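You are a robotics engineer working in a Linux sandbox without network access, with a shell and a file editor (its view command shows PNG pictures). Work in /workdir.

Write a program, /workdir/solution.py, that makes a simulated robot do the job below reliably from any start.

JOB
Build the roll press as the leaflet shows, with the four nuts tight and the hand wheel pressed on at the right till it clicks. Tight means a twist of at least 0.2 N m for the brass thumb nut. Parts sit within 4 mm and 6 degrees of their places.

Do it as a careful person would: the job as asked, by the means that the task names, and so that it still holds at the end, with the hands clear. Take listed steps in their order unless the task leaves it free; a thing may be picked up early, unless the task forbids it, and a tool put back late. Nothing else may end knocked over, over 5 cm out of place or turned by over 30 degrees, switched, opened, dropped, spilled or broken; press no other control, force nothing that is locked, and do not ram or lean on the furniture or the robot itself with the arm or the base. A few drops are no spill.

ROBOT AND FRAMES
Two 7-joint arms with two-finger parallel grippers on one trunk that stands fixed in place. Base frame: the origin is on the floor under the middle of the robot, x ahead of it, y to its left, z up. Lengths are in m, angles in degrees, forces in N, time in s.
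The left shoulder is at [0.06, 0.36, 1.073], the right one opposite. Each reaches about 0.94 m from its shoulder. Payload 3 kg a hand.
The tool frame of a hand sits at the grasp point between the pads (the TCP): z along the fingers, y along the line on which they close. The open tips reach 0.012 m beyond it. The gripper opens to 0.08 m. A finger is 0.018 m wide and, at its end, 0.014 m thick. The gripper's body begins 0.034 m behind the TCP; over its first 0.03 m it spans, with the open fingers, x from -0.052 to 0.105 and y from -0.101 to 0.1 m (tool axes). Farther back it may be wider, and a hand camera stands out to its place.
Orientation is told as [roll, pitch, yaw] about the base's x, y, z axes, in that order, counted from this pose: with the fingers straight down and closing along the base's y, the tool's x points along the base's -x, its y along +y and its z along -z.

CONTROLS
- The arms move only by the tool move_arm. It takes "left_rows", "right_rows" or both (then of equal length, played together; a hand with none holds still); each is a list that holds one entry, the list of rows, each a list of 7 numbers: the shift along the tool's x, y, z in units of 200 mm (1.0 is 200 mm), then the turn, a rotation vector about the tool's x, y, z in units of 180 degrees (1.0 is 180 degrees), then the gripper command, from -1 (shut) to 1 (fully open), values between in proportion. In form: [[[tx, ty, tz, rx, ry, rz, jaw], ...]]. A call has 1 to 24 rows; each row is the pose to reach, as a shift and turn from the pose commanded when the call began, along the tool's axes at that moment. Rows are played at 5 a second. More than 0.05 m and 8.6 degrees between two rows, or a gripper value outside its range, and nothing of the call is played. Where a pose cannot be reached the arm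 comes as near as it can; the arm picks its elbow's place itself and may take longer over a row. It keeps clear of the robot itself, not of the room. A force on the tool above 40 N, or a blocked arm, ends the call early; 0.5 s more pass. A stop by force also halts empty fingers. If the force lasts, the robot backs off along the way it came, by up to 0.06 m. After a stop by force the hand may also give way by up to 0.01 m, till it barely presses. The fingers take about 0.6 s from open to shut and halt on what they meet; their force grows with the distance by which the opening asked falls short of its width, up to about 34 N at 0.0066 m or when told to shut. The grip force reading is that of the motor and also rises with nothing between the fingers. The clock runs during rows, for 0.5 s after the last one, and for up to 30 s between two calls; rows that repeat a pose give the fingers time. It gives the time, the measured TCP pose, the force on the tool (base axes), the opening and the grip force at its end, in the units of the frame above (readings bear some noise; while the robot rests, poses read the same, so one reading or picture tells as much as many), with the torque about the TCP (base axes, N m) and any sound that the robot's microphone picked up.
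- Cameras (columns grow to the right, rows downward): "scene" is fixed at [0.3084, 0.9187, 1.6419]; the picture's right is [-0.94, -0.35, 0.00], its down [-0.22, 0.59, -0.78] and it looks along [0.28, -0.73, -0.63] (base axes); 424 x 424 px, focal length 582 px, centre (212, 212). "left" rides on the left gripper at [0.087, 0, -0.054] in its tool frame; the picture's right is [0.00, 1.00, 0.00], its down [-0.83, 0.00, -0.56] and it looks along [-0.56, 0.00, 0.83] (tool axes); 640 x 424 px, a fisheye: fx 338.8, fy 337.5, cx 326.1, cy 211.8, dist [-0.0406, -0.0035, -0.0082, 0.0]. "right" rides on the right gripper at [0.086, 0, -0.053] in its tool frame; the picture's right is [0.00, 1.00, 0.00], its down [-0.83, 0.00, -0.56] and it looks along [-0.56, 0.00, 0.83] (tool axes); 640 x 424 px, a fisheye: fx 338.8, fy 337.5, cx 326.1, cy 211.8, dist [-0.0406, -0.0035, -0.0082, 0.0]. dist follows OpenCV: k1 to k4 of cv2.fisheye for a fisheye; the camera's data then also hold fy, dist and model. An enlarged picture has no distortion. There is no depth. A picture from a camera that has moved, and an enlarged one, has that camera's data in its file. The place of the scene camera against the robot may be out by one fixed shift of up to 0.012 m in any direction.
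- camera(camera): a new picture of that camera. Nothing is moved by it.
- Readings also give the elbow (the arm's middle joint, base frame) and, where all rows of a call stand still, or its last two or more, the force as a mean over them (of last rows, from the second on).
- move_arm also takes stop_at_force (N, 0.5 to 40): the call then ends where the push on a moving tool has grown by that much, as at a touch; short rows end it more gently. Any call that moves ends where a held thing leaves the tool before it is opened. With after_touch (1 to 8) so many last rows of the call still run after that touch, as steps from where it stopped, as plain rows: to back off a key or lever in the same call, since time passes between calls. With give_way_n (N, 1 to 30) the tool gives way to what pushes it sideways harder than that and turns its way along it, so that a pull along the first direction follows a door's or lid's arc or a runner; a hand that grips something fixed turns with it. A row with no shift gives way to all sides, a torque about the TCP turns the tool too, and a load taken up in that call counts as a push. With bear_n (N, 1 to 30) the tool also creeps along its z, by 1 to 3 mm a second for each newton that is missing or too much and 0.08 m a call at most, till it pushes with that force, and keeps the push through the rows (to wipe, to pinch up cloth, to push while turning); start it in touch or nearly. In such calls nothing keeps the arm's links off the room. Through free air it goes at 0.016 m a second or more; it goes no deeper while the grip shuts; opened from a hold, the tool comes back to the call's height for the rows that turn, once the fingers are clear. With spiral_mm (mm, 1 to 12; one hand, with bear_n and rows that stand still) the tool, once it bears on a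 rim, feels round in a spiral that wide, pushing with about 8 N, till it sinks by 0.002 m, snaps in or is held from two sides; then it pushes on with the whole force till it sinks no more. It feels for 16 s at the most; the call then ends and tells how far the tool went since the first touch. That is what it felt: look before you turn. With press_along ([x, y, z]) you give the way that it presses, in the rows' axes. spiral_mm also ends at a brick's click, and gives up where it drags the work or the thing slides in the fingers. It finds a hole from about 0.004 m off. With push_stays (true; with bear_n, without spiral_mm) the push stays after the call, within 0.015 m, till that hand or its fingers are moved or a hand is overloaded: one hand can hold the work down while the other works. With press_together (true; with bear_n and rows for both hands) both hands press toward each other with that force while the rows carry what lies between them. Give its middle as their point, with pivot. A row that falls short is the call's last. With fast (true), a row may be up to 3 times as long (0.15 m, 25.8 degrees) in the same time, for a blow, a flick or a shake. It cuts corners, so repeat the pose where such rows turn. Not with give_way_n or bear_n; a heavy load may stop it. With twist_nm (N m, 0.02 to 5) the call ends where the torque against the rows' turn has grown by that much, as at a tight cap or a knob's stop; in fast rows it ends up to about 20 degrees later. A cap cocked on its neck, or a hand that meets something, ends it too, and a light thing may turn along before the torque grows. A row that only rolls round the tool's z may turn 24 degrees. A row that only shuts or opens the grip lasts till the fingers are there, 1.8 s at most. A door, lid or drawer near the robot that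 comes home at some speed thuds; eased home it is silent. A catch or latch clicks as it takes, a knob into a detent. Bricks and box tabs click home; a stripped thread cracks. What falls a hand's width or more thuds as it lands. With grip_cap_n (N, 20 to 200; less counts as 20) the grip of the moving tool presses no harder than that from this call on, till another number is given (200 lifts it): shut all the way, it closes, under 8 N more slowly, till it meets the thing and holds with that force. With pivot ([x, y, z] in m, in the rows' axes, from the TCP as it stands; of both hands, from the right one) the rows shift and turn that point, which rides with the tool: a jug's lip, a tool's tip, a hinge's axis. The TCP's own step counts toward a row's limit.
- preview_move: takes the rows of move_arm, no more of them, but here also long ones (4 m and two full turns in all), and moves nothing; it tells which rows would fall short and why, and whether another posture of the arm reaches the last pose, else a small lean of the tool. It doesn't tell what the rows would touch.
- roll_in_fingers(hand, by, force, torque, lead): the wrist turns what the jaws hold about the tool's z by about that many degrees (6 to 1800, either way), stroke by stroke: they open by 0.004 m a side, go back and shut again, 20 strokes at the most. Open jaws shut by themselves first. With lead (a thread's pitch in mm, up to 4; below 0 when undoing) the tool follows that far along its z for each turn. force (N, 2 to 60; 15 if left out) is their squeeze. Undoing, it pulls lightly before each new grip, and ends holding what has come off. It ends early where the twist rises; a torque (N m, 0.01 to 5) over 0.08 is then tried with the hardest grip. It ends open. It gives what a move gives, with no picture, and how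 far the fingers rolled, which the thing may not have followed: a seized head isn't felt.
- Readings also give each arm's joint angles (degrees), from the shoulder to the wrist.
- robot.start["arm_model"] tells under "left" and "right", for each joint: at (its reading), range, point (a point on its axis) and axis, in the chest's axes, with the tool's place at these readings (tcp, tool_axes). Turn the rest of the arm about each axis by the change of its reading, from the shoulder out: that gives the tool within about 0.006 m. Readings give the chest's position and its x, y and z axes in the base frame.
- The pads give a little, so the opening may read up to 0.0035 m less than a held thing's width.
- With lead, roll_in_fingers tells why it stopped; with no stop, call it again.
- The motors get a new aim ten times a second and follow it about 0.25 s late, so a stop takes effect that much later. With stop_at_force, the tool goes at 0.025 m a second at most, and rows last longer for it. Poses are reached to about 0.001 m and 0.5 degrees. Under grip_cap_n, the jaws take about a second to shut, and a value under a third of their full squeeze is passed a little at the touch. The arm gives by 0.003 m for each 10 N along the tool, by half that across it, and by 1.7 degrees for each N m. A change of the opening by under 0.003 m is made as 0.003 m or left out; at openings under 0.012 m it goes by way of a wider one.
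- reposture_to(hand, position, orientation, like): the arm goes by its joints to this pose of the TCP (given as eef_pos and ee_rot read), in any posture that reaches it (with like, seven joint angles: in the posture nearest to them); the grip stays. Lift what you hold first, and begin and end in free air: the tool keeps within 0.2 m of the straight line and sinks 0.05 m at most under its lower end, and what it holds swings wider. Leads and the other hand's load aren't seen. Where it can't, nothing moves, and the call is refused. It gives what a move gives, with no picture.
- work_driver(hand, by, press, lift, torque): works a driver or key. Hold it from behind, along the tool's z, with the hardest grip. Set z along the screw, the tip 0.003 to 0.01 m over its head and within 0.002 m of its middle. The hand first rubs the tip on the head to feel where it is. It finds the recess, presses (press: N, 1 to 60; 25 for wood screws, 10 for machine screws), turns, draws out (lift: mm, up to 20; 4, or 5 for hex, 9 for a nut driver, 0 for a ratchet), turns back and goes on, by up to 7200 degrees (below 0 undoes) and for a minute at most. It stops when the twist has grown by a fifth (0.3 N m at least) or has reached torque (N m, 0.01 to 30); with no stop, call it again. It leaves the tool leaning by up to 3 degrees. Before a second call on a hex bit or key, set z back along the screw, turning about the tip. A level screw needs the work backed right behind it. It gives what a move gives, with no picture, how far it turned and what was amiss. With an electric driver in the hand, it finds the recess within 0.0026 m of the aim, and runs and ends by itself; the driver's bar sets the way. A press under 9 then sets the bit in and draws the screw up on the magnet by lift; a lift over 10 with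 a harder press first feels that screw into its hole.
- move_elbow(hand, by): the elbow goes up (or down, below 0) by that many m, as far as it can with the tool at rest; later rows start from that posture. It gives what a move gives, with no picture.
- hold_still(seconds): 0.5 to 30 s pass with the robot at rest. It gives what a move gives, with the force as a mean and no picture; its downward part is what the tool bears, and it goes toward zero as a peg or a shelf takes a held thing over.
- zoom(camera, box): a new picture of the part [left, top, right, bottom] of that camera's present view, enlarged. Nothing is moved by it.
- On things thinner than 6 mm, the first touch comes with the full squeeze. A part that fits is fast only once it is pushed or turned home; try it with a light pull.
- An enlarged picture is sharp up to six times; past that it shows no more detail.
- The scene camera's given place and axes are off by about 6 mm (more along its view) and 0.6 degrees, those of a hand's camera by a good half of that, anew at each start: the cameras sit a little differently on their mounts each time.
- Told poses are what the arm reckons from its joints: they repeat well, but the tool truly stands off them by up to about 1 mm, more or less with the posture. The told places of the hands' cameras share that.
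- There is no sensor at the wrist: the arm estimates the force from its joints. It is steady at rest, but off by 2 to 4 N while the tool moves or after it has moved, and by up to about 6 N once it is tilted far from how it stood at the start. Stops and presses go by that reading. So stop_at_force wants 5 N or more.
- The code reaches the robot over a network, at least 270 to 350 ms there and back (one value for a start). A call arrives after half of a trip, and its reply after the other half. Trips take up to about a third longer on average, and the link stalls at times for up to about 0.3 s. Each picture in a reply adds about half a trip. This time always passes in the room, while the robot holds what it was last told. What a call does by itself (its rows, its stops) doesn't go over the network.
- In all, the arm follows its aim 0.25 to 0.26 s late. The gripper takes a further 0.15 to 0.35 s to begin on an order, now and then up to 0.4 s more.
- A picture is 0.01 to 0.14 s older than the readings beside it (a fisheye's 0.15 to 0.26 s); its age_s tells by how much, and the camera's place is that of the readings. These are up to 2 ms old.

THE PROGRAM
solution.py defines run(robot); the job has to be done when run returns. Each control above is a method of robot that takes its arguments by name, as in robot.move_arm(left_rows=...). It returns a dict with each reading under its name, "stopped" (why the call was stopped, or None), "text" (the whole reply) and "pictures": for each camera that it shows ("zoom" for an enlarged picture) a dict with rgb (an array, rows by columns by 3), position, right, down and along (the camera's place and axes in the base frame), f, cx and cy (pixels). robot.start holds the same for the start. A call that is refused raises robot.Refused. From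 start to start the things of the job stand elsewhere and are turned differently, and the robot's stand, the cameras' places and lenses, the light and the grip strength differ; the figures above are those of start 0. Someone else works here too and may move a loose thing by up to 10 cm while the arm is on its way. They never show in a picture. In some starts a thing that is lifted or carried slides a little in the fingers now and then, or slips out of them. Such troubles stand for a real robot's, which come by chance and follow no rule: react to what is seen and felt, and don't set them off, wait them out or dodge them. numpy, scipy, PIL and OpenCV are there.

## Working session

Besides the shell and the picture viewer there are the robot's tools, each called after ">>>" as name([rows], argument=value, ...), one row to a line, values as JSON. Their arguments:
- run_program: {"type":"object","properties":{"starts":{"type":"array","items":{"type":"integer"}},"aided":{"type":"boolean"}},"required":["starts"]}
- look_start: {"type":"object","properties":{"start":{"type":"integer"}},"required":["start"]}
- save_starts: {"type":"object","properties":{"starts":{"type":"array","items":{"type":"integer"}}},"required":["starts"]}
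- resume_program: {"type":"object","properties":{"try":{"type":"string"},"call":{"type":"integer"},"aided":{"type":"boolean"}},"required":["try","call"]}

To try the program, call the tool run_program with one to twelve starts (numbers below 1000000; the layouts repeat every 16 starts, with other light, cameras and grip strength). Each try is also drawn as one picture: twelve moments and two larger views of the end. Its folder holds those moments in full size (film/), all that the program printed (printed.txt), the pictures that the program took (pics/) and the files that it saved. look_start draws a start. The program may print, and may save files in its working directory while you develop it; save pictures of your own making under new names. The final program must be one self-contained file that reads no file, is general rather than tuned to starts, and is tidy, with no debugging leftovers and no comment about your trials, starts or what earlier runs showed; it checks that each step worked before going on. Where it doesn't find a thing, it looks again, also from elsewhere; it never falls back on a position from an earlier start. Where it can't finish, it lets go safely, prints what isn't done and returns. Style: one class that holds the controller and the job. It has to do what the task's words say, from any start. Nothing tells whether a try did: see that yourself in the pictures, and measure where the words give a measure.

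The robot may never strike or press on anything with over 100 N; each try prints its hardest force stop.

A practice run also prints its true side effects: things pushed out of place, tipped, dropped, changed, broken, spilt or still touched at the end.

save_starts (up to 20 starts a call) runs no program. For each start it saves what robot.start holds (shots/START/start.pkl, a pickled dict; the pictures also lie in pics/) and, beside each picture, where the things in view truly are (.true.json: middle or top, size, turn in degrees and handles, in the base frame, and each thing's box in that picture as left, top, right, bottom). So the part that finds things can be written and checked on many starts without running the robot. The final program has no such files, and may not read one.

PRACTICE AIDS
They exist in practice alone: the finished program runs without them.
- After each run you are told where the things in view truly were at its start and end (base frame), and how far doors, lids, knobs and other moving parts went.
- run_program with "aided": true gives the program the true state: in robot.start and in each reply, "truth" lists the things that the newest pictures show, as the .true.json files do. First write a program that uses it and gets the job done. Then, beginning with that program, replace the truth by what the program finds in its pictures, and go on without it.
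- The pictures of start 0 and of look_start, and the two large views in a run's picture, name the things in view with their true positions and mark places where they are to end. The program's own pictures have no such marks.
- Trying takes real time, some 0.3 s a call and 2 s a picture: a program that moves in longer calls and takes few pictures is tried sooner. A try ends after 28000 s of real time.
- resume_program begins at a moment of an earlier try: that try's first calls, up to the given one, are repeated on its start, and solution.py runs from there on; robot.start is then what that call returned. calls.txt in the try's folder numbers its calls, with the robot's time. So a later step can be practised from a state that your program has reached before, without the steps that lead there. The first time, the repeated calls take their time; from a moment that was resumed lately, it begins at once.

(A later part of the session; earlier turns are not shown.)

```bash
        guess = pose([*middle, self.table + BASE_HEIGHT])
        for hand in reversed(SIDES):
            guess = self.base[hand] = self.calibrate(hand, guess)
        self.table = np.mean([base[2, 3] for base in self.base.values()]) - BASE_HEIGHT
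        for view in views:
            view.eye = view.told @ self.fix[view.hand]
        self.bench, self.wall = map_bench([label_table(view, self.table, self.covers(view)) for view in views],
                                          self.table, guess[:3, 3])
        for view in views:
            self.note_parts(view)

    def calibrate(self, hand, guess):
        """Fits the base, and how the camera sits on the hand, to views from several sides."""
        side, terms = SIDES[hand], []
        self.take_turn(hand)
        for offset, yaw, lean in (((-0.04, 0.03, 0.19), 0, (0, 0)), ((-0.06, -0.03, 0.2), 55, (0, 0)),
                                  ((-0.09, 0.0, 0.2), -10, (0, -25)), ((-0.02, 0.11, 0.22), -90, (-25, -10)),
                                  ((-0.02, 0.07, 0.2), -90, (0, 0)), ((-0.07, 0.05, 0.22), -100, (15, -30))):
            at = guess[:3, 3] + np.array(offset) * [1, side, 1]
            self.travel(hand, within_reach(hand, tool_pose(at, side * yaw, (side * lean[0], lean[1])), 0.015))
            view = self.picture(hand, carry(guess, BASE_POINTS))
            terms.append((view, BASE, lambda n, told=view.told: inv(told @ nudge(n[:6])) @ slide(guess, n[6:]),
                          [(gripper_cover(view.opening), inv(self.mount[hand]))]))
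        numbers, hits = fit_edges(terms, [4, 4, 6, 0.5, 0.5, 0.5, 30, 30, 30, 10],
                                  [20, 16, 12, 10, 8, 6, 4, 3, 2, 1.5, 1, 1])
        if min(found.mean() for found in hits) < 0.4:
            raise Setback("the base does not look as it should")
        self.fix[hand] = nudge(numbers[:6])
        return slide(guess, numbers[6:])

    def search(self, name):
        """Looks over the whole table from low down, until a part of this kind shows."""
        middle = self.base["left"][:3, 3]
        for x, y, yaw in itertools.product((0.66, 0.88), (0.17, -0.17, 0.4, -0.4, 0.6, -0.6), (None, 80)):
            spot = np.array([x, middle[1] + y, 0])
            hand = self.nearer_hand(spot)
            if self.bench[tuple(cell_of(spot))]:
                self.look_over(hand, spot, yaw and -SIDES[hand] * yaw)
            if any(part.name == name for part in self.loose):
                return
        raise Setback(f"no {name} is to be seen")

    @staticmethod
    def nearer_hand(spot):
        return "left" if spot[1] > 0 else "right"

    # ------------------------------------------------------------ planning

    def shun(self, hand, tools):
        """A cost for tool poses like those that have gone wrong before."""
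        cost = np.zeros(tools.shape[:-2])
        for tried, tool in self.shunned:
            if tried == hand:
                cost += 60 * ((np.linalg.norm(tools[..., :3, 3] - tool[:3, 3], axis=-1) < 0.16)
                              & ((tools[..., :3, :3] * tool[:3, :3]).sum((-1, -2)) > 2.8))
        return cost

    def table_station(self, hand, name, frame, but):
        """The ways of holding a part that lies, or is to lie, on the table."""
        kind, points = KINDS[name], self.obstacles(hand, but)
        points = np.vstack([points[np.linalg.norm(points[:, :2] - frame[:2, 3], axis=1) < 0.3], [[0, 0, 0]]])
        own = carry(frame, kind.points)

        def extra(tools):
            low = np.array([lowest(gripper(hold.opening), ways) for hold, ways in zip(kind.grips, tools)])
            hovers = tools @ pose(-APPROACH * Z)
            away = np.linalg.norm((hovers - self.aim[hand])[..., :3, :], axis=(-1, -2))
            return np.where((low > self.table + 2 * MM) & (spare_reach(hand, hovers) > 2 * MM),
                            self.shun(hand, tools) + 8 * np.minimum(away, 0.4) + away, np.inf)

        def check(hold, tool):
            if clearances(PALM, tool, own, Z, np.zeros(1))[0] < 3 * MM:
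                return np.inf, None
            lengths = np.linspace(0, APPROACH, 6)
            return crowding(clearances(gripper(hold.opening), tool, points, -tool[:3, 2], lengths).min()), None

        return Station(hand, kind, frame, extra, check)

    def way_in(self, hand, name, goal):
        """The direction in which a part goes on, how far it goes once it has met the press, and the least
        part of that over which the hand has to lead it."""
        if name == "wheel":
            return self.base[hand][:3, 1], 16.5 * MM, 16.5 * MM
        length = POST_TIP - carry(goal, KINDS[name].points)[:, 2].min()
        return -Z, length, length if "roll" in name else min(length, 20 * MM)

    def lead(self, hand, name, goal, hold, tool, points):
        """How far short of a part's place the hand has to let go, and the cost of doing it so."""
        way, length, least = self.way_in(hand, name, goal)
        start = pose(-(length + STAND_OFF) * way) @ tool
        lengths = STAND_OFF + np.linspace(0, length, int(length / (3 * MM)) + 2)
        room = np.minimum.accumulate(clearances(gripper(hold.opening), start, points, way, lengths))
        last = max(np.searchsorted(lengths, STAND_OFF + least - 1e-6), np.sum(room > 3 * MM) - 1)
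        short = lengths[-1] - lengths[last]
        ends = np.array([start, pose(-short * way) @ tool])
        if lowest(gripper(hold.opening), ends[1]) < self.table + 10 * MM:
            return np.inf, short
        return crowding(room[last] + 2 * MM) + 0.2 * short / MM + strain(hand, ends).max() - strain(hand, ends).min(), short

    def press_station(self, hand, name, goal):
        """The ways of holding a part to put it on the press."""
        way, length, least = self.way_in(hand, name, goal)
        points, frame = self.obstacles(hand), self.base[hand] @ goal
        early = pose(-(length - least) * way)
        return Station(hand, KINDS[name], early @ frame,
                       lambda tools: self.shun(hand, tools) + 0 * strain(hand, pose(-(least + STAND_OFF) * way) @ tools),
                       lambda hold, tool: self.lead(hand, name, goal, hold, inv(early) @ tool, points))

    def free_poses(self, part):
        """Poses at which a part could be set down, each with how far it is tipped from upright."""
        kind, middle = KINDS[part.name], self.base["left"][:3, 3]
        bare = (self.ground == PLAIN) & ~swell(~self.bench, 15)
        points = self.obstacles("left", part)
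        cells = cell_of(points[points[:, 2] < self.table + 0.05])
        bare[tuple(np.clip(cells, 0, np.array(bare.shape) - 1).T)] = False
        room = ndimage.distance_transform_edt(bare) * CELL
        worth = np.minimum(room, 0.06) - 0.12 * np.linalg.norm(CELLS - [0.63, 0.3 * middle[1]], axis=-1)
        for _ in range(6):
            spot = CELLS[np.unravel_index(worth.argmax(), worth.shape)]
            worth[np.linalg.norm(CELLS - spot, axis=-1) < 0.06] = -1
            for rest, period in kind.rests:
                tipped = np.degrees(np.arccos(max((rest @ kind.same)[:, 2, 2].max().round(6), -1)))
                for yaw in range(0, period, 30) if part.rest or not tipped else ():
                    frame = pose([*spot, self.table]) @ turn(yaw * Z) @ rest
                    if room[tuple(cell_of(carry(frame, kind.points)).T)].min() > 12 * MM:
                        yield frame, tipped

    def plan(self, name, goals):
        """The next move toward filling one of the goals: onto the press, or else to a better place on the table."""
        parts = [part for part in self.loose if part.name == name]
        sources = [(part, self.table_station(hand, name, part.pose, part)) for part in parts for hand in SIDES]
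        targets = [(goal, self.press_station(hand, name, goal)) for goal in goals for hand in SIDES]
        options = [(grip_bounds(source, target).min(), part, source, goal, target)
                   for part, source in sources for goal, target in targets if source.hand == target.hand]
        best = None
        for bound, part, source, goal, target in sorted(options, key=lambda option: option[0]):
            move = cheapest_move(source, target, best.cost if best else np.inf)
            if move:
                best, move.part, move.goal = move, part, goal
        if best and best.cost < 110:
            return best
        part = best.part if best else min(sources, key=lambda entry: entry[1].least.min())[0]
        detour = self.plan_detour(part, [source for owner, source in sources if owner is part], targets,
                                  best.cost - 40 if best else np.inf)
        return detour or best

    def plan_detour(self, part, sources, targets, ceiling):
        """The best move that sets a part down again where, or as, it is easier to take on."""
        options, best = [], None
        for frame, tipped in self.free_poses(part):
            stations = {hand: self.table_station(hand, part.name, frame, part) for hand in SIDES}
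            onward = [(stations[target.hand], target) for _, target in targets]
            stranded = 400 + 2 * tipped
            bound = min(stranded, *(grip_bounds(*pair).min() for pair in onward))
            options += [(bound + grip_bounds(source, stations[source.hand]).min(), source, stations, onward, stranded)
                        for source in sources]
        for bound, source, stations, onward, stranded in sorted(options, key=lambda option: option[0])[:25]:
            move = cheapest_move(source, stations[source.hand], ceiling) if bound < ceiling else None
            if move:
                later = [cheapest_move(*pair, ceiling - move.cost) for pair in onward]
                cost = move.cost + min([stranded] + [second.cost for second in later if second])
                if cost < ceiling:
                    best, ceiling, move.part, move.goal = move, cost, part, None
        return best

    # ------------------------------------------------------------ handling

    def approach(self, name, goals):
        """Brings a hand over a part that it has just seen there, and gives the move planned for it."""
        for _ in range(10):
            if not any(part.name == name for part in self.loose):
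                self.search(name)
            move = self.plan(name, goals)
            if not move:
                self.loose = [part for part in self.loose if part.name != name]
                raise Setback(f"no way to take the {name}")
            hand, spot = move.hand, move.part.pose[:3, 3]
            hover = move.pick.tool @ pose(-APPROACH * Z)
            off = inv(self.aim[hand]) @ hover
            if move.part.fresh and np.linalg.norm(off[:3, 3]) < 0.02 and np.linalg.norm(turn_of(off)) < 20:
                return move
            self.take_turn(hand)
            self.jaw[hand] = move.grip.opening
            self.travel(hand, hover)
            self.note_parts(self.picture(hand), spot)
            if any(part is move.part for part in self.loose):
                self.loose = [part for part in self.loose if part is not move.part]
                self.shunned.append((hand, hover))
            if not any(part.name == name and part.fresh for part in self.loose):
                self.look_over(hand, spot)
                for part in self.loose:
                    part.fresh = False
        raise Setback(f"the {name} is never where it was seen")

    def pick_up(self, move):
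        hand, part, tool = move.hand, move.part, move.pick.tool
        self.jaw[hand], part.fresh = move.grip.opening, False
        trouble = self.move(hand, tool @ pose(-0.6 * APPROACH * Z)) or self.move(hand, tool, stop_at_force=8)
        if np.linalg.norm((self.tool(hand) - tool)[:3, 3]) < 4 * MM:
            self.set_jaws(hand, 0)
            trouble = abs(self.width(hand) - move.grip.width + MM) > 3 * MM and "the grip is not on the part"
        if trouble:
            self.set_jaws(hand, move.grip.opening)
            self.shift(hand, -APPROACH * tool[:3, 2])
            self.shunned.append((hand, tool))
            raise Setback(trouble)
        self.loose = [other for other in self.loose if other is not part]
        self.held[hand] = SimpleNamespace(name=part.name, grip=move.grip, pose=inv(move.grip.tool))
        trouble = self.shift(hand, 0.025 * Z, step=0.013)
        if trouble:
            raise Setback(trouble)

    def check_hold(self, hand):
        """Finds how the part sits in the fingers."""
        load, view = self.held[hand], self.picture(hand)
        if abs(self.width(hand) - load.grip.width) > 5 * MM:
            raise Setback(f"the {load.name} has slipped out")
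        camera, best = inv(view.eye) @ view.tool, (0.0, load.pose)
        for start in ([0, 0, 0], [0, 6, 0], [0, 12, 0], [6, 3, 0], [-6, 3, 0], [0, 3, 14], [0, 3, -14]):
            rough = nudge([start[0], 0, start[1], 0, start[2], 0]) @ load.pose
            term = (view, KINDS[load.name].shape, lambda numbers: camera @ nudge(numbers) @ rough,
                    [(gripper_cover(view.opening), camera)])
            numbers, (hits,) = fit_edges([term], [5, 0.5, 5, 0.5, 8, 0.5], [5, 4, 3, 2, 1.5, 1, 1])
            best = max(best, (hits.mean(), nudge(numbers) @ rough), key=lambda entry: entry[0])
            if best[0] > 0.75:
                break
        if best[0] < 0.45:
            raise Setback(f"the {load.name} sits askew in the fingers")
        load.pose = best[1]

    def tool_for(self, hand, frame):
        """The tool pose that puts the held part at a pose, or at one that looks the same, with the least turn."""
        tools = frame @ KINDS[self.held[hand].name].same @ inv(self.held[hand].pose)
        return tools[(tools[:, :3, :3] * self.aim[hand][:3, :3]).sum((1, 2)).argmax()]

    def let_go(self, hand, way):
        """Opens the fingers and draws them away."""
        load, self.held[hand] = self.held[hand], None
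        self.set_jaws(hand, load.grip.opening, rows=3)
        trouble = self.shift(hand, way, settle=3)
        if trouble:
            raise Setback(trouble)

    def set_down(self, move):
        hand, load = move.hand, self.held[move.hand]
        self.travel(hand, within_reach(hand, pose(0.03 * Z) @ move.place.tool, 2 * MM))
        self.check_hold(hand)
        tool = self.tool_for(hand, move.place.frame)
        self.move(hand, pose(-MM * Z) @ tool, settle=2, stop_at_force=10)
        if self.tool(hand)[2, 3] > tool[2, 3] + 6 * MM:
            raise Setback(f"the {load.name} does not reach the table")
        self.let_go(hand, -APPROACH * tool[:3, 2])
        self.note_parts(self.picture(hand), move.place.frame[:3, 3])

    def feel_in(self, hand, start, end, way):
        """Leads the held part from one tool pose to another, trying a little to each side where it butts."""
        across = turn(0 * Z)[:3, :3] if abs(way[2]) > 0.5 else turn(90 * X)[:3, :3]
        for x, y in ((0, 0), (0, 1.6), (0, -1.6), (1.4, 0.8), (-1.4, -0.8), (1.4, -0.8), (-1.4, 0.8)):
            aside = pose(across @ [x * MM, y * MM, 0])
            trouble = self.move(hand, aside @ start, step=0.02) or self.move(hand, aside @ end, stop_at_force=9)
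            left = (end - self.tool(hand))[:3, 3] @ way
            if abs(self.width(hand) - self.held[hand].grip.width) > 5 * MM:
                raise Setback(f"the {self.held[hand].name} has slipped out")
            if not trouble or left < 4.5 * MM:
                return
            start = pose(-(left + 5 * MM) * way) @ end
            self.shift(hand, -5 * MM * way)
        raise Setback(f"the {self.held[hand].name} does not go on")

    def put_on(self, move):
        hand, goal, load = move.hand, move.goal, self.held[move.hand]
        way, length, least = self.way_in(hand, load.name, goal)
        self.travel(hand, pose(-(least + STAND_OFF) * way) @ move.place.tool)
        self.check_hold(hand)
        tool = self.tool_for(hand, self.base[hand] @ goal)
        cost, short = self.lead(hand, load.name, goal, load.grip, tool, self.obstacles(hand))
        if not np.isfinite(cost):
            raise Setback(f"the {load.name} has slid too far in the fingers")
        start = pose(-(length + 6 * MM) * way) @ tool
        self.feel_in(hand, start, pose((1.5 * MM * (short == 0) - short) * way) @ tool, way)
        if load.name == "wheel":
            self.press_home(hand, way)
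        self.let_go(hand, -(max(length - short, 0.02) + 0.03) * way)
        self.confirm(hand, load.name, goal)
        self.built.append((load.name, goal))

    def press_home(self, hand, way):
        self.shift(hand, 0.012 * way, step=0.002, stop_at_force=30)

    def seen_at(self, view, name, goal):
        """How well a picture bears a part out near its place on the press, and how far it is off, in mm."""
        frame = self.base[view.hand] @ goal
        term = (view, KINDS[name].shape, lambda numbers: inv(view.eye) @ slide(frame, numbers),
                in_camera(view, self.covers(view)))
        numbers, (hits,) = fit_edges([term], [1.5, 1.5, 3, 1], [3, 2, 1.5, 1, 1])
        return hits.mean(), numbers[:3]

    def confirm(self, hand, name, goal):
        view = self.picture(hand, carry(self.base[hand] @ goal, KINDS[name].points))
        share, off = self.seen_at(view, name, goal)

    def tighten(self, goal):
        """Screws a nut down that sits on its post."""
        hand = self.nearer_hand((self.base["left"] @ goal)[:3, 3])
        at = (self.base[hand] @ goal)[:3, 3] + 5 * MM * Z
        bearing = heading(at - SHOULDERS[hand])
        tools = [tool_pose(at, bearing - 45 * SIDES[hand], -lean * turn(bearing * Z)[:2, 1]) for lean in range(12)]
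        tool = next((tool for tool in tools if spare_reach(hand, tool) > 6 * MM), tools[-1])
        self.take_turn(hand)
        self.jaw[hand] = 0.04
        self.travel(hand, within_reach(hand, pose(0.035 * Z) @ tool, 3 * MM), settle=0)
        trouble = self.move(hand, tool, stop_at_force=8)
        for _ in range(6):
            if not trouble:
                trouble = self.order(hand, "roll_in_fingers", hand=hand, by=1800, lead=PITCH_MM,
                                     torque=TIGHT_NM)["stopped"]
        self.jaw[hand] = 0.04
        self.shift(hand, 0.05 * Z, settle=3)
        if "twist" not in (trouble or ""):
            raise Setback("the nut does not come tight")
        self.built = [entry for entry in self.built if entry[1] is not goal]
        down = pose([*goal[:2, 3], NUT_DOWN])
        self.confirm(hand, "nut", down)
        self.built.append(("nut", down))

    def recover(self):
        """Frees both hands after a setback."""
        for hand, load in self.held.items():
            if load and abs(self.width(hand) - load.grip.width) > 5 * MM:
                self.held[hand] = None
                self.set_jaws(hand, 0.08, rows=4)
                self.look_over(hand, self.tool(hand)[:3, 3])
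            elif load:
                self.put_aside(hand)

    def put_aside(self, hand):
        """Sets the held part down on the table, whichever way that is possible."""
        load = self.held[hand]
        best = None
        for frame, tipped in self.free_poses(SimpleNamespace(name=load.name, rest=1)):
            place = self.table_station(hand, load.name, frame, None).best(KINDS[load.name].grips.index(load.grip))
            if not best or place.cost + tipped < best[0]:
                best = place.cost + tipped, place
        self.set_down(SimpleNamespace(hand=hand, place=best[1]))

    def persist(self, action, *arguments):
        """Carries an action out, with several attempts."""
        for left in reversed(range(5)):
            try:
                self.recover()
                return action(*arguments)
            except Setback as setback:
                self.tell(f"setback: {setback}")
                if not left:
                    raise

    def tell(self, text):
        print(text)

    def fit_one(self, name, goals):
        """Puts a part on at one of the goals, and gives that goal."""
        for _ in range(5):
            move = self.approach(name, goals)
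            self.pick_up(move)
            if move.goal is not None:
                self.put_on(move)
                return move.goal
            self.set_down(move)
        raise Setback(f"no way to bring the {name} to the press")

    def do_step(self, step):
        name, goals = step[0][0], [goal for _, goal in step]
        while goals:
            done = self.persist(self.fit_one, name, goals)
            goals = [goal for goal in goals if goal is not done]
            if name == "nut":
                self.persist(self.tighten, done)

    def build(self):
        left = steps()
        try:
            self.persist(self.survey)
            while left:
                self.do_step(left[0])
                left.pop(0)
        except Setback as setback:
            print(f"Not done: {', '.join(step[0][0] for step in left)} ({setback}).")
        for hand in SIDES:
            self.park(hand)
E
cat >> dev/see.py <<'E'


def gone(part, view, labels, height):
    """Whether a picture shows bare table where a part was."""
    eye = view.eye[:3, 3]
    cells = outline(KINDS[part.name].shape, part.pose, eye, height, 161) > 0
    inside = window(labels, cell_of(cast(eye, part.pose[:3, 3], height)), 161, HIDDEN)[cells]
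    return np.isin(inside, (PLAIN, YELLOW)).mean() > 0.75


def map_bench(labelled, height, base):
    """The cells on which parts may lie, and points on the leaflet that leans back behind the base."""
    floor = np.any([labels == FLOOR for labels in labelled], 0)
    floor = cv2.morphologyEx(floor.astype(np.uint8), cv2.MORPH_OPEN, np.ones((5, 5), np.uint8))
    floor = cv2.morphologyEx(floor, cv2.MORPH_CLOSE, np.ones((1, 301), np.uint8), borderValue=0) > 0
    bench = ~floor & (np.hypot(CELLS[..., 0], np.abs(CELLS[..., 1]) - 0.36) < 1.02)
    behind = np.any([labels == LIGHT for labels in labelled], 0) & (CELLS[..., 0] > base[0] + 0.1)
    wall = [np.zeros((0, 3))]
    for sheet in patches(behind, 9000):
        sheet = np.maximum.accumulate(sheet, 0)
        bench &= ~sheet
        foot = np.array([[*CELLS[sheet[:, n].argmax(), n], height] for n in np.flatnonzero(sheet.any(0))[::6]])
        wall += [foot + [0.2 * up, 0, up] for up in np.arange(0, 0.3, 0.015)]
    return bench, np.vstack(wall)
E
cat > dev/hook.py <<'E'


# ================================================================ dev only
import pickle, time, sys, traceback
np.set_printoptions(suppress=True, precision=2, linewidth=250)


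class Counter:
    def __init__(s, robot):
        s._r = robot; s.n = 0; s.start = robot.start; s.Refused = robot.Refused

    def __getattr__(s, k):
        f = getattr(s._r, k)
        def g(**kw):
            s.n += 1
            return f(**kw)
        return g


def nums(hand, t):
    n = tool_numbers(hand, t); return " ".join(f"{v*1000:.1f}" for v in n[:3]) + " " + " ".join(f"{v:.0f}" for v in n[3:])


def ptxt(p):
    return f"{p.name[:4]}/{p.rest}({p.pose[0,3]*1000:.0f},{p.pose[1,3]*1000:.0f},{heading(p.pose[:3,0]):.0f}) s{p.share:.2f} f{p.fill:.2f}"


class Dev(PressBuilder):
    def __init__(s, robot):
        s.logf = open("log.txt", "w"); s.npic = 0; s.t0 = time.time()
        super().__init__(Counter(robot))

    def log(s, *a):
        print(*a, file=s.logf, flush=True)

    def tell(s, text):
        s.log("!!", text)

    def order(s, hand, control, **kw):
        before = s.aim[hand]
        r = super().order(hand, control, **kw)
        f = sys._getframe(1); names = []
        while f and len(names) < 3:
            if f.f_code.co_name not in ("play", "move", "shift", "order"): names.append(f.f_code.co_name)
            f = f.f_back
        err = ""
        if control == "move_arm":
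            row = np.array(kw[hand + "_rows"][0][-1]); want = before @ pose(row[:3] * 0.2) @ turn(row[3:6] * 180)
            err = f"e{(s.tool(hand) - want)[:3, 3] * 1000} {np.linalg.norm(turn_of(inv(want) @ s.tool(hand))):.1f}"
        extra = {k: v for k, v in r.items() if k not in STD and "joints allow" not in k and "mean force" not in k and "stops so far" not in k}
        s.log(f"  #{s.robot.n} t{r['t']} {hand[0]} {names[0]}<{names[1]} {nums(hand, s.tool(hand))} {err} F{np.array(r[hand+'_contact_force'])} w{s.width(hand)*1000:.1f} q{np.round(r[hand+'_joint angles']).astype(int)}", (r["stopped"] or "")[:110], extra or "")
        return r

    def picture(s, hand, of=None):
        v = super().picture(hand, of)
        s.npic += 1
        why = sys._getframe(1).f_code.co_name
        d = {k: x for k, x in v.__dict__.items() if k not in ("lab", "rgb")}
        d.update(png=cv2.imencode(".png", v.rgb[:, :, ::-1])[1], base=s.base.get(hand), built=list(s.built), table=s.table, why=why,
                 held=s.held[hand] and (s.held[hand].name, s.held[hand].pose), mount=s.mount[hand])
        pickle.dump(d, open(f"p{s.npic:03d}_{why}.pkl", "wb"))
        s.log(f"  #{s.robot.n} pic {s.npic} {why}")
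        return v

    def note_parts(s, view, around=None):
        t = time.process_time(); old = list(s.loose)
        super().note_parts(view, around)
        s.log(f"  saw[{time.process_time()-t:.1f}s]", "; ".join(ptxt(p) for p in s.loose if p.fresh), "| n", len(old), "->", len(s.loose))

    def calibrate(s, hand, guess):
        b = super().calibrate(hand, guess)
        s.log("cal", hand, "guess", guess[:3, 3] * 1000, "base", b[:3, 3] * 1000, round(heading(b[:3, 0]), 2), "fix", s.fix[hand][:3, 3] * 1000, turn_of(s.fix[hand]))
        return b

    def plan(s, name, goals):
        t = time.process_time(); m = super().plan(name, goals)
        s.log(f" plan[{time.process_time()-t:.1f}s] {name}", m and f"{m.hand} c{m.cost:.0f} w{m.grip.width*1000:.0f} pick {nums(m.hand, m.pick.tool)} -> {'TABLE' if m.goal is None else 'press'} {nums(m.hand, m.place.tool)}")
        return m

    def check_hold(s, hand):
        old = s.held[hand].pose
        super().check_hold(hand)
        d = s.held[hand].pose @ inv(old)
        s.log("  hold", s.held[hand].name, d[:3, 3] * 1000, turn_of(d))

    def seen_at(s, view, name, goal):
        r = super().seen_at(view, name, goal); s.log("  seen", name, round(r[0], 2), r[1]); return r

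    def snapshot(s, tag):
        d = {k: v for k, v in s.__dict__.items() if k not in ("robot", "logf", "read", "lens")}
        d["lens"] = {h: SimpleNamespace(**{k: x for k, x in v.__dict__.items() if k not in ("lab", "rgb")}) for h, v in s.lens.items()}
        pickle.dump(d, open(f"state_{s.robot.n:04d}_{tag}.pkl", "wb"))

    def fit_one(s, name, goals):
        s.log(f"== {name} #{s.robot.n} t{s.read['t']} real{time.time()-s.t0:.0f}"); s.snapshot(name[:4])
        return super().fit_one(name, goals)

    def tighten(s, goal):
        s.log(f"== tighten #{s.robot.n} t{s.read['t']} real{time.time()-s.t0:.0f}"); s.snapshot("tight")
        return super().tighten(goal)


STD = {'stopped', 'text', 't', 'chest position', 'chest axes', 'pictures', 'truth'} | {h + k for h in SIDES for k in ('_eef_pos', '_ee_rot', '_contact_force', '_wrist_torque', '_grip_width', '_grasp_force', '_joint angles', '_elbow')}
E
cat > dev/build.py <<'E'
import sys
parts=['geo','kit','see','arm','main']+sys.argv[1:]
open('/workdir/solution.py','w').write(''.join(open(f'/workdir/dev/{p}.py').read() for p in parts))
E
cat > dev/r_survey.py <<'E'


def run(robot):
    d = Dev(robot)
    try:
        d.survey(); d.snapshot("surveyed")
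        for name in ("short roll", "long roll", "saddle", "cap", "middle", "nut", "spring", "wheel"):
            p = next((p for p in d.loose if p.name == name), None)
            if p is None: continue
            h = d.nearer_hand(p.pose[:3, 3]); st = d.table_station(h, name, p.pose, p)
            g = int(np.argmin(st.least + [g.cost for g in st.kind.grips])); b = st.best(g)
            if not np.isfinite(b.cost): d.log("no pick", name); continue
            d.take_turn(h); d.jaw[h] = st.kind.grips[g].opening
            d.travel(h, b.tool @ pose(-APPROACH * Z), settle=3 if name != "wheel" else 0)
            if name == "wheel": d.picture(h); d.picture(h)
            d.note_parts(d.picture(h), p.pose[:3, 3])
        d.untwist("left") if d.park("left") is None else 0
    except Exception:
        d.log(traceback.format_exc()); print("error")
E
python3 dev/build.py hook r_survey; python3 -c "
import time; t=time.time(); import solution; print(time.time()-t, {k:v.tools.shape for k,v in solution.KINDS.items()})"
```

```text
0.7719471454620361 {'saddle': (286, 2, 4, 4), 'middle': (286, 4, 4, 4), 'cap': (286, 2, 4, 4), 'short roll': (20, 360, 4, 4), 'long roll': (20, 180, 4, 4), 'spring': (106, 48, 4, 4), 'nut': (106, 24, 4, 4), 'wheel': (106, 24, 4, 4)}
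```

```bash
cd /workdir; ls; ls dev runs; wc -l dev/*.py
```

```text
dev
pics
runs
shots
solution.py
start0
v
dev:
an1.py
an2.py
an3.py
an4.py
arm.py
build.py
chk1.py
data.py
e1.py
geo.py
hook.py
kit.py
lay.py
lg.sh
lib0.py
main.py
mk1.py
mont.py
off.py
r_survey.py
see.py
t1.py
views.pkl

runs:
002_start12
003_start12
004_start12
005_start0
005_start1
005_start11
005_start14
005_start3
005_start7
006_start14
    20 dev/an1.py
    18 dev/an2.py
    36 dev/an3.py
    11 dev/an4.py
   174 dev/arm.py
     3 dev/build.py
    18 dev/chk1.py
    22 dev/data.py
    40 dev/e1.py
   289 dev/geo.py
   103 dev/hook.py
   108 dev/kit.py
    13 dev/lay.py
    54 dev/lib0.py
   597 dev/main.py
    12 dev/mk1.py
    10 dev/mont.py
    60 dev/off.py
    19 dev/r_survey.py
   202 dev/see.py
   204 dev/t1.py
  2013 total
```

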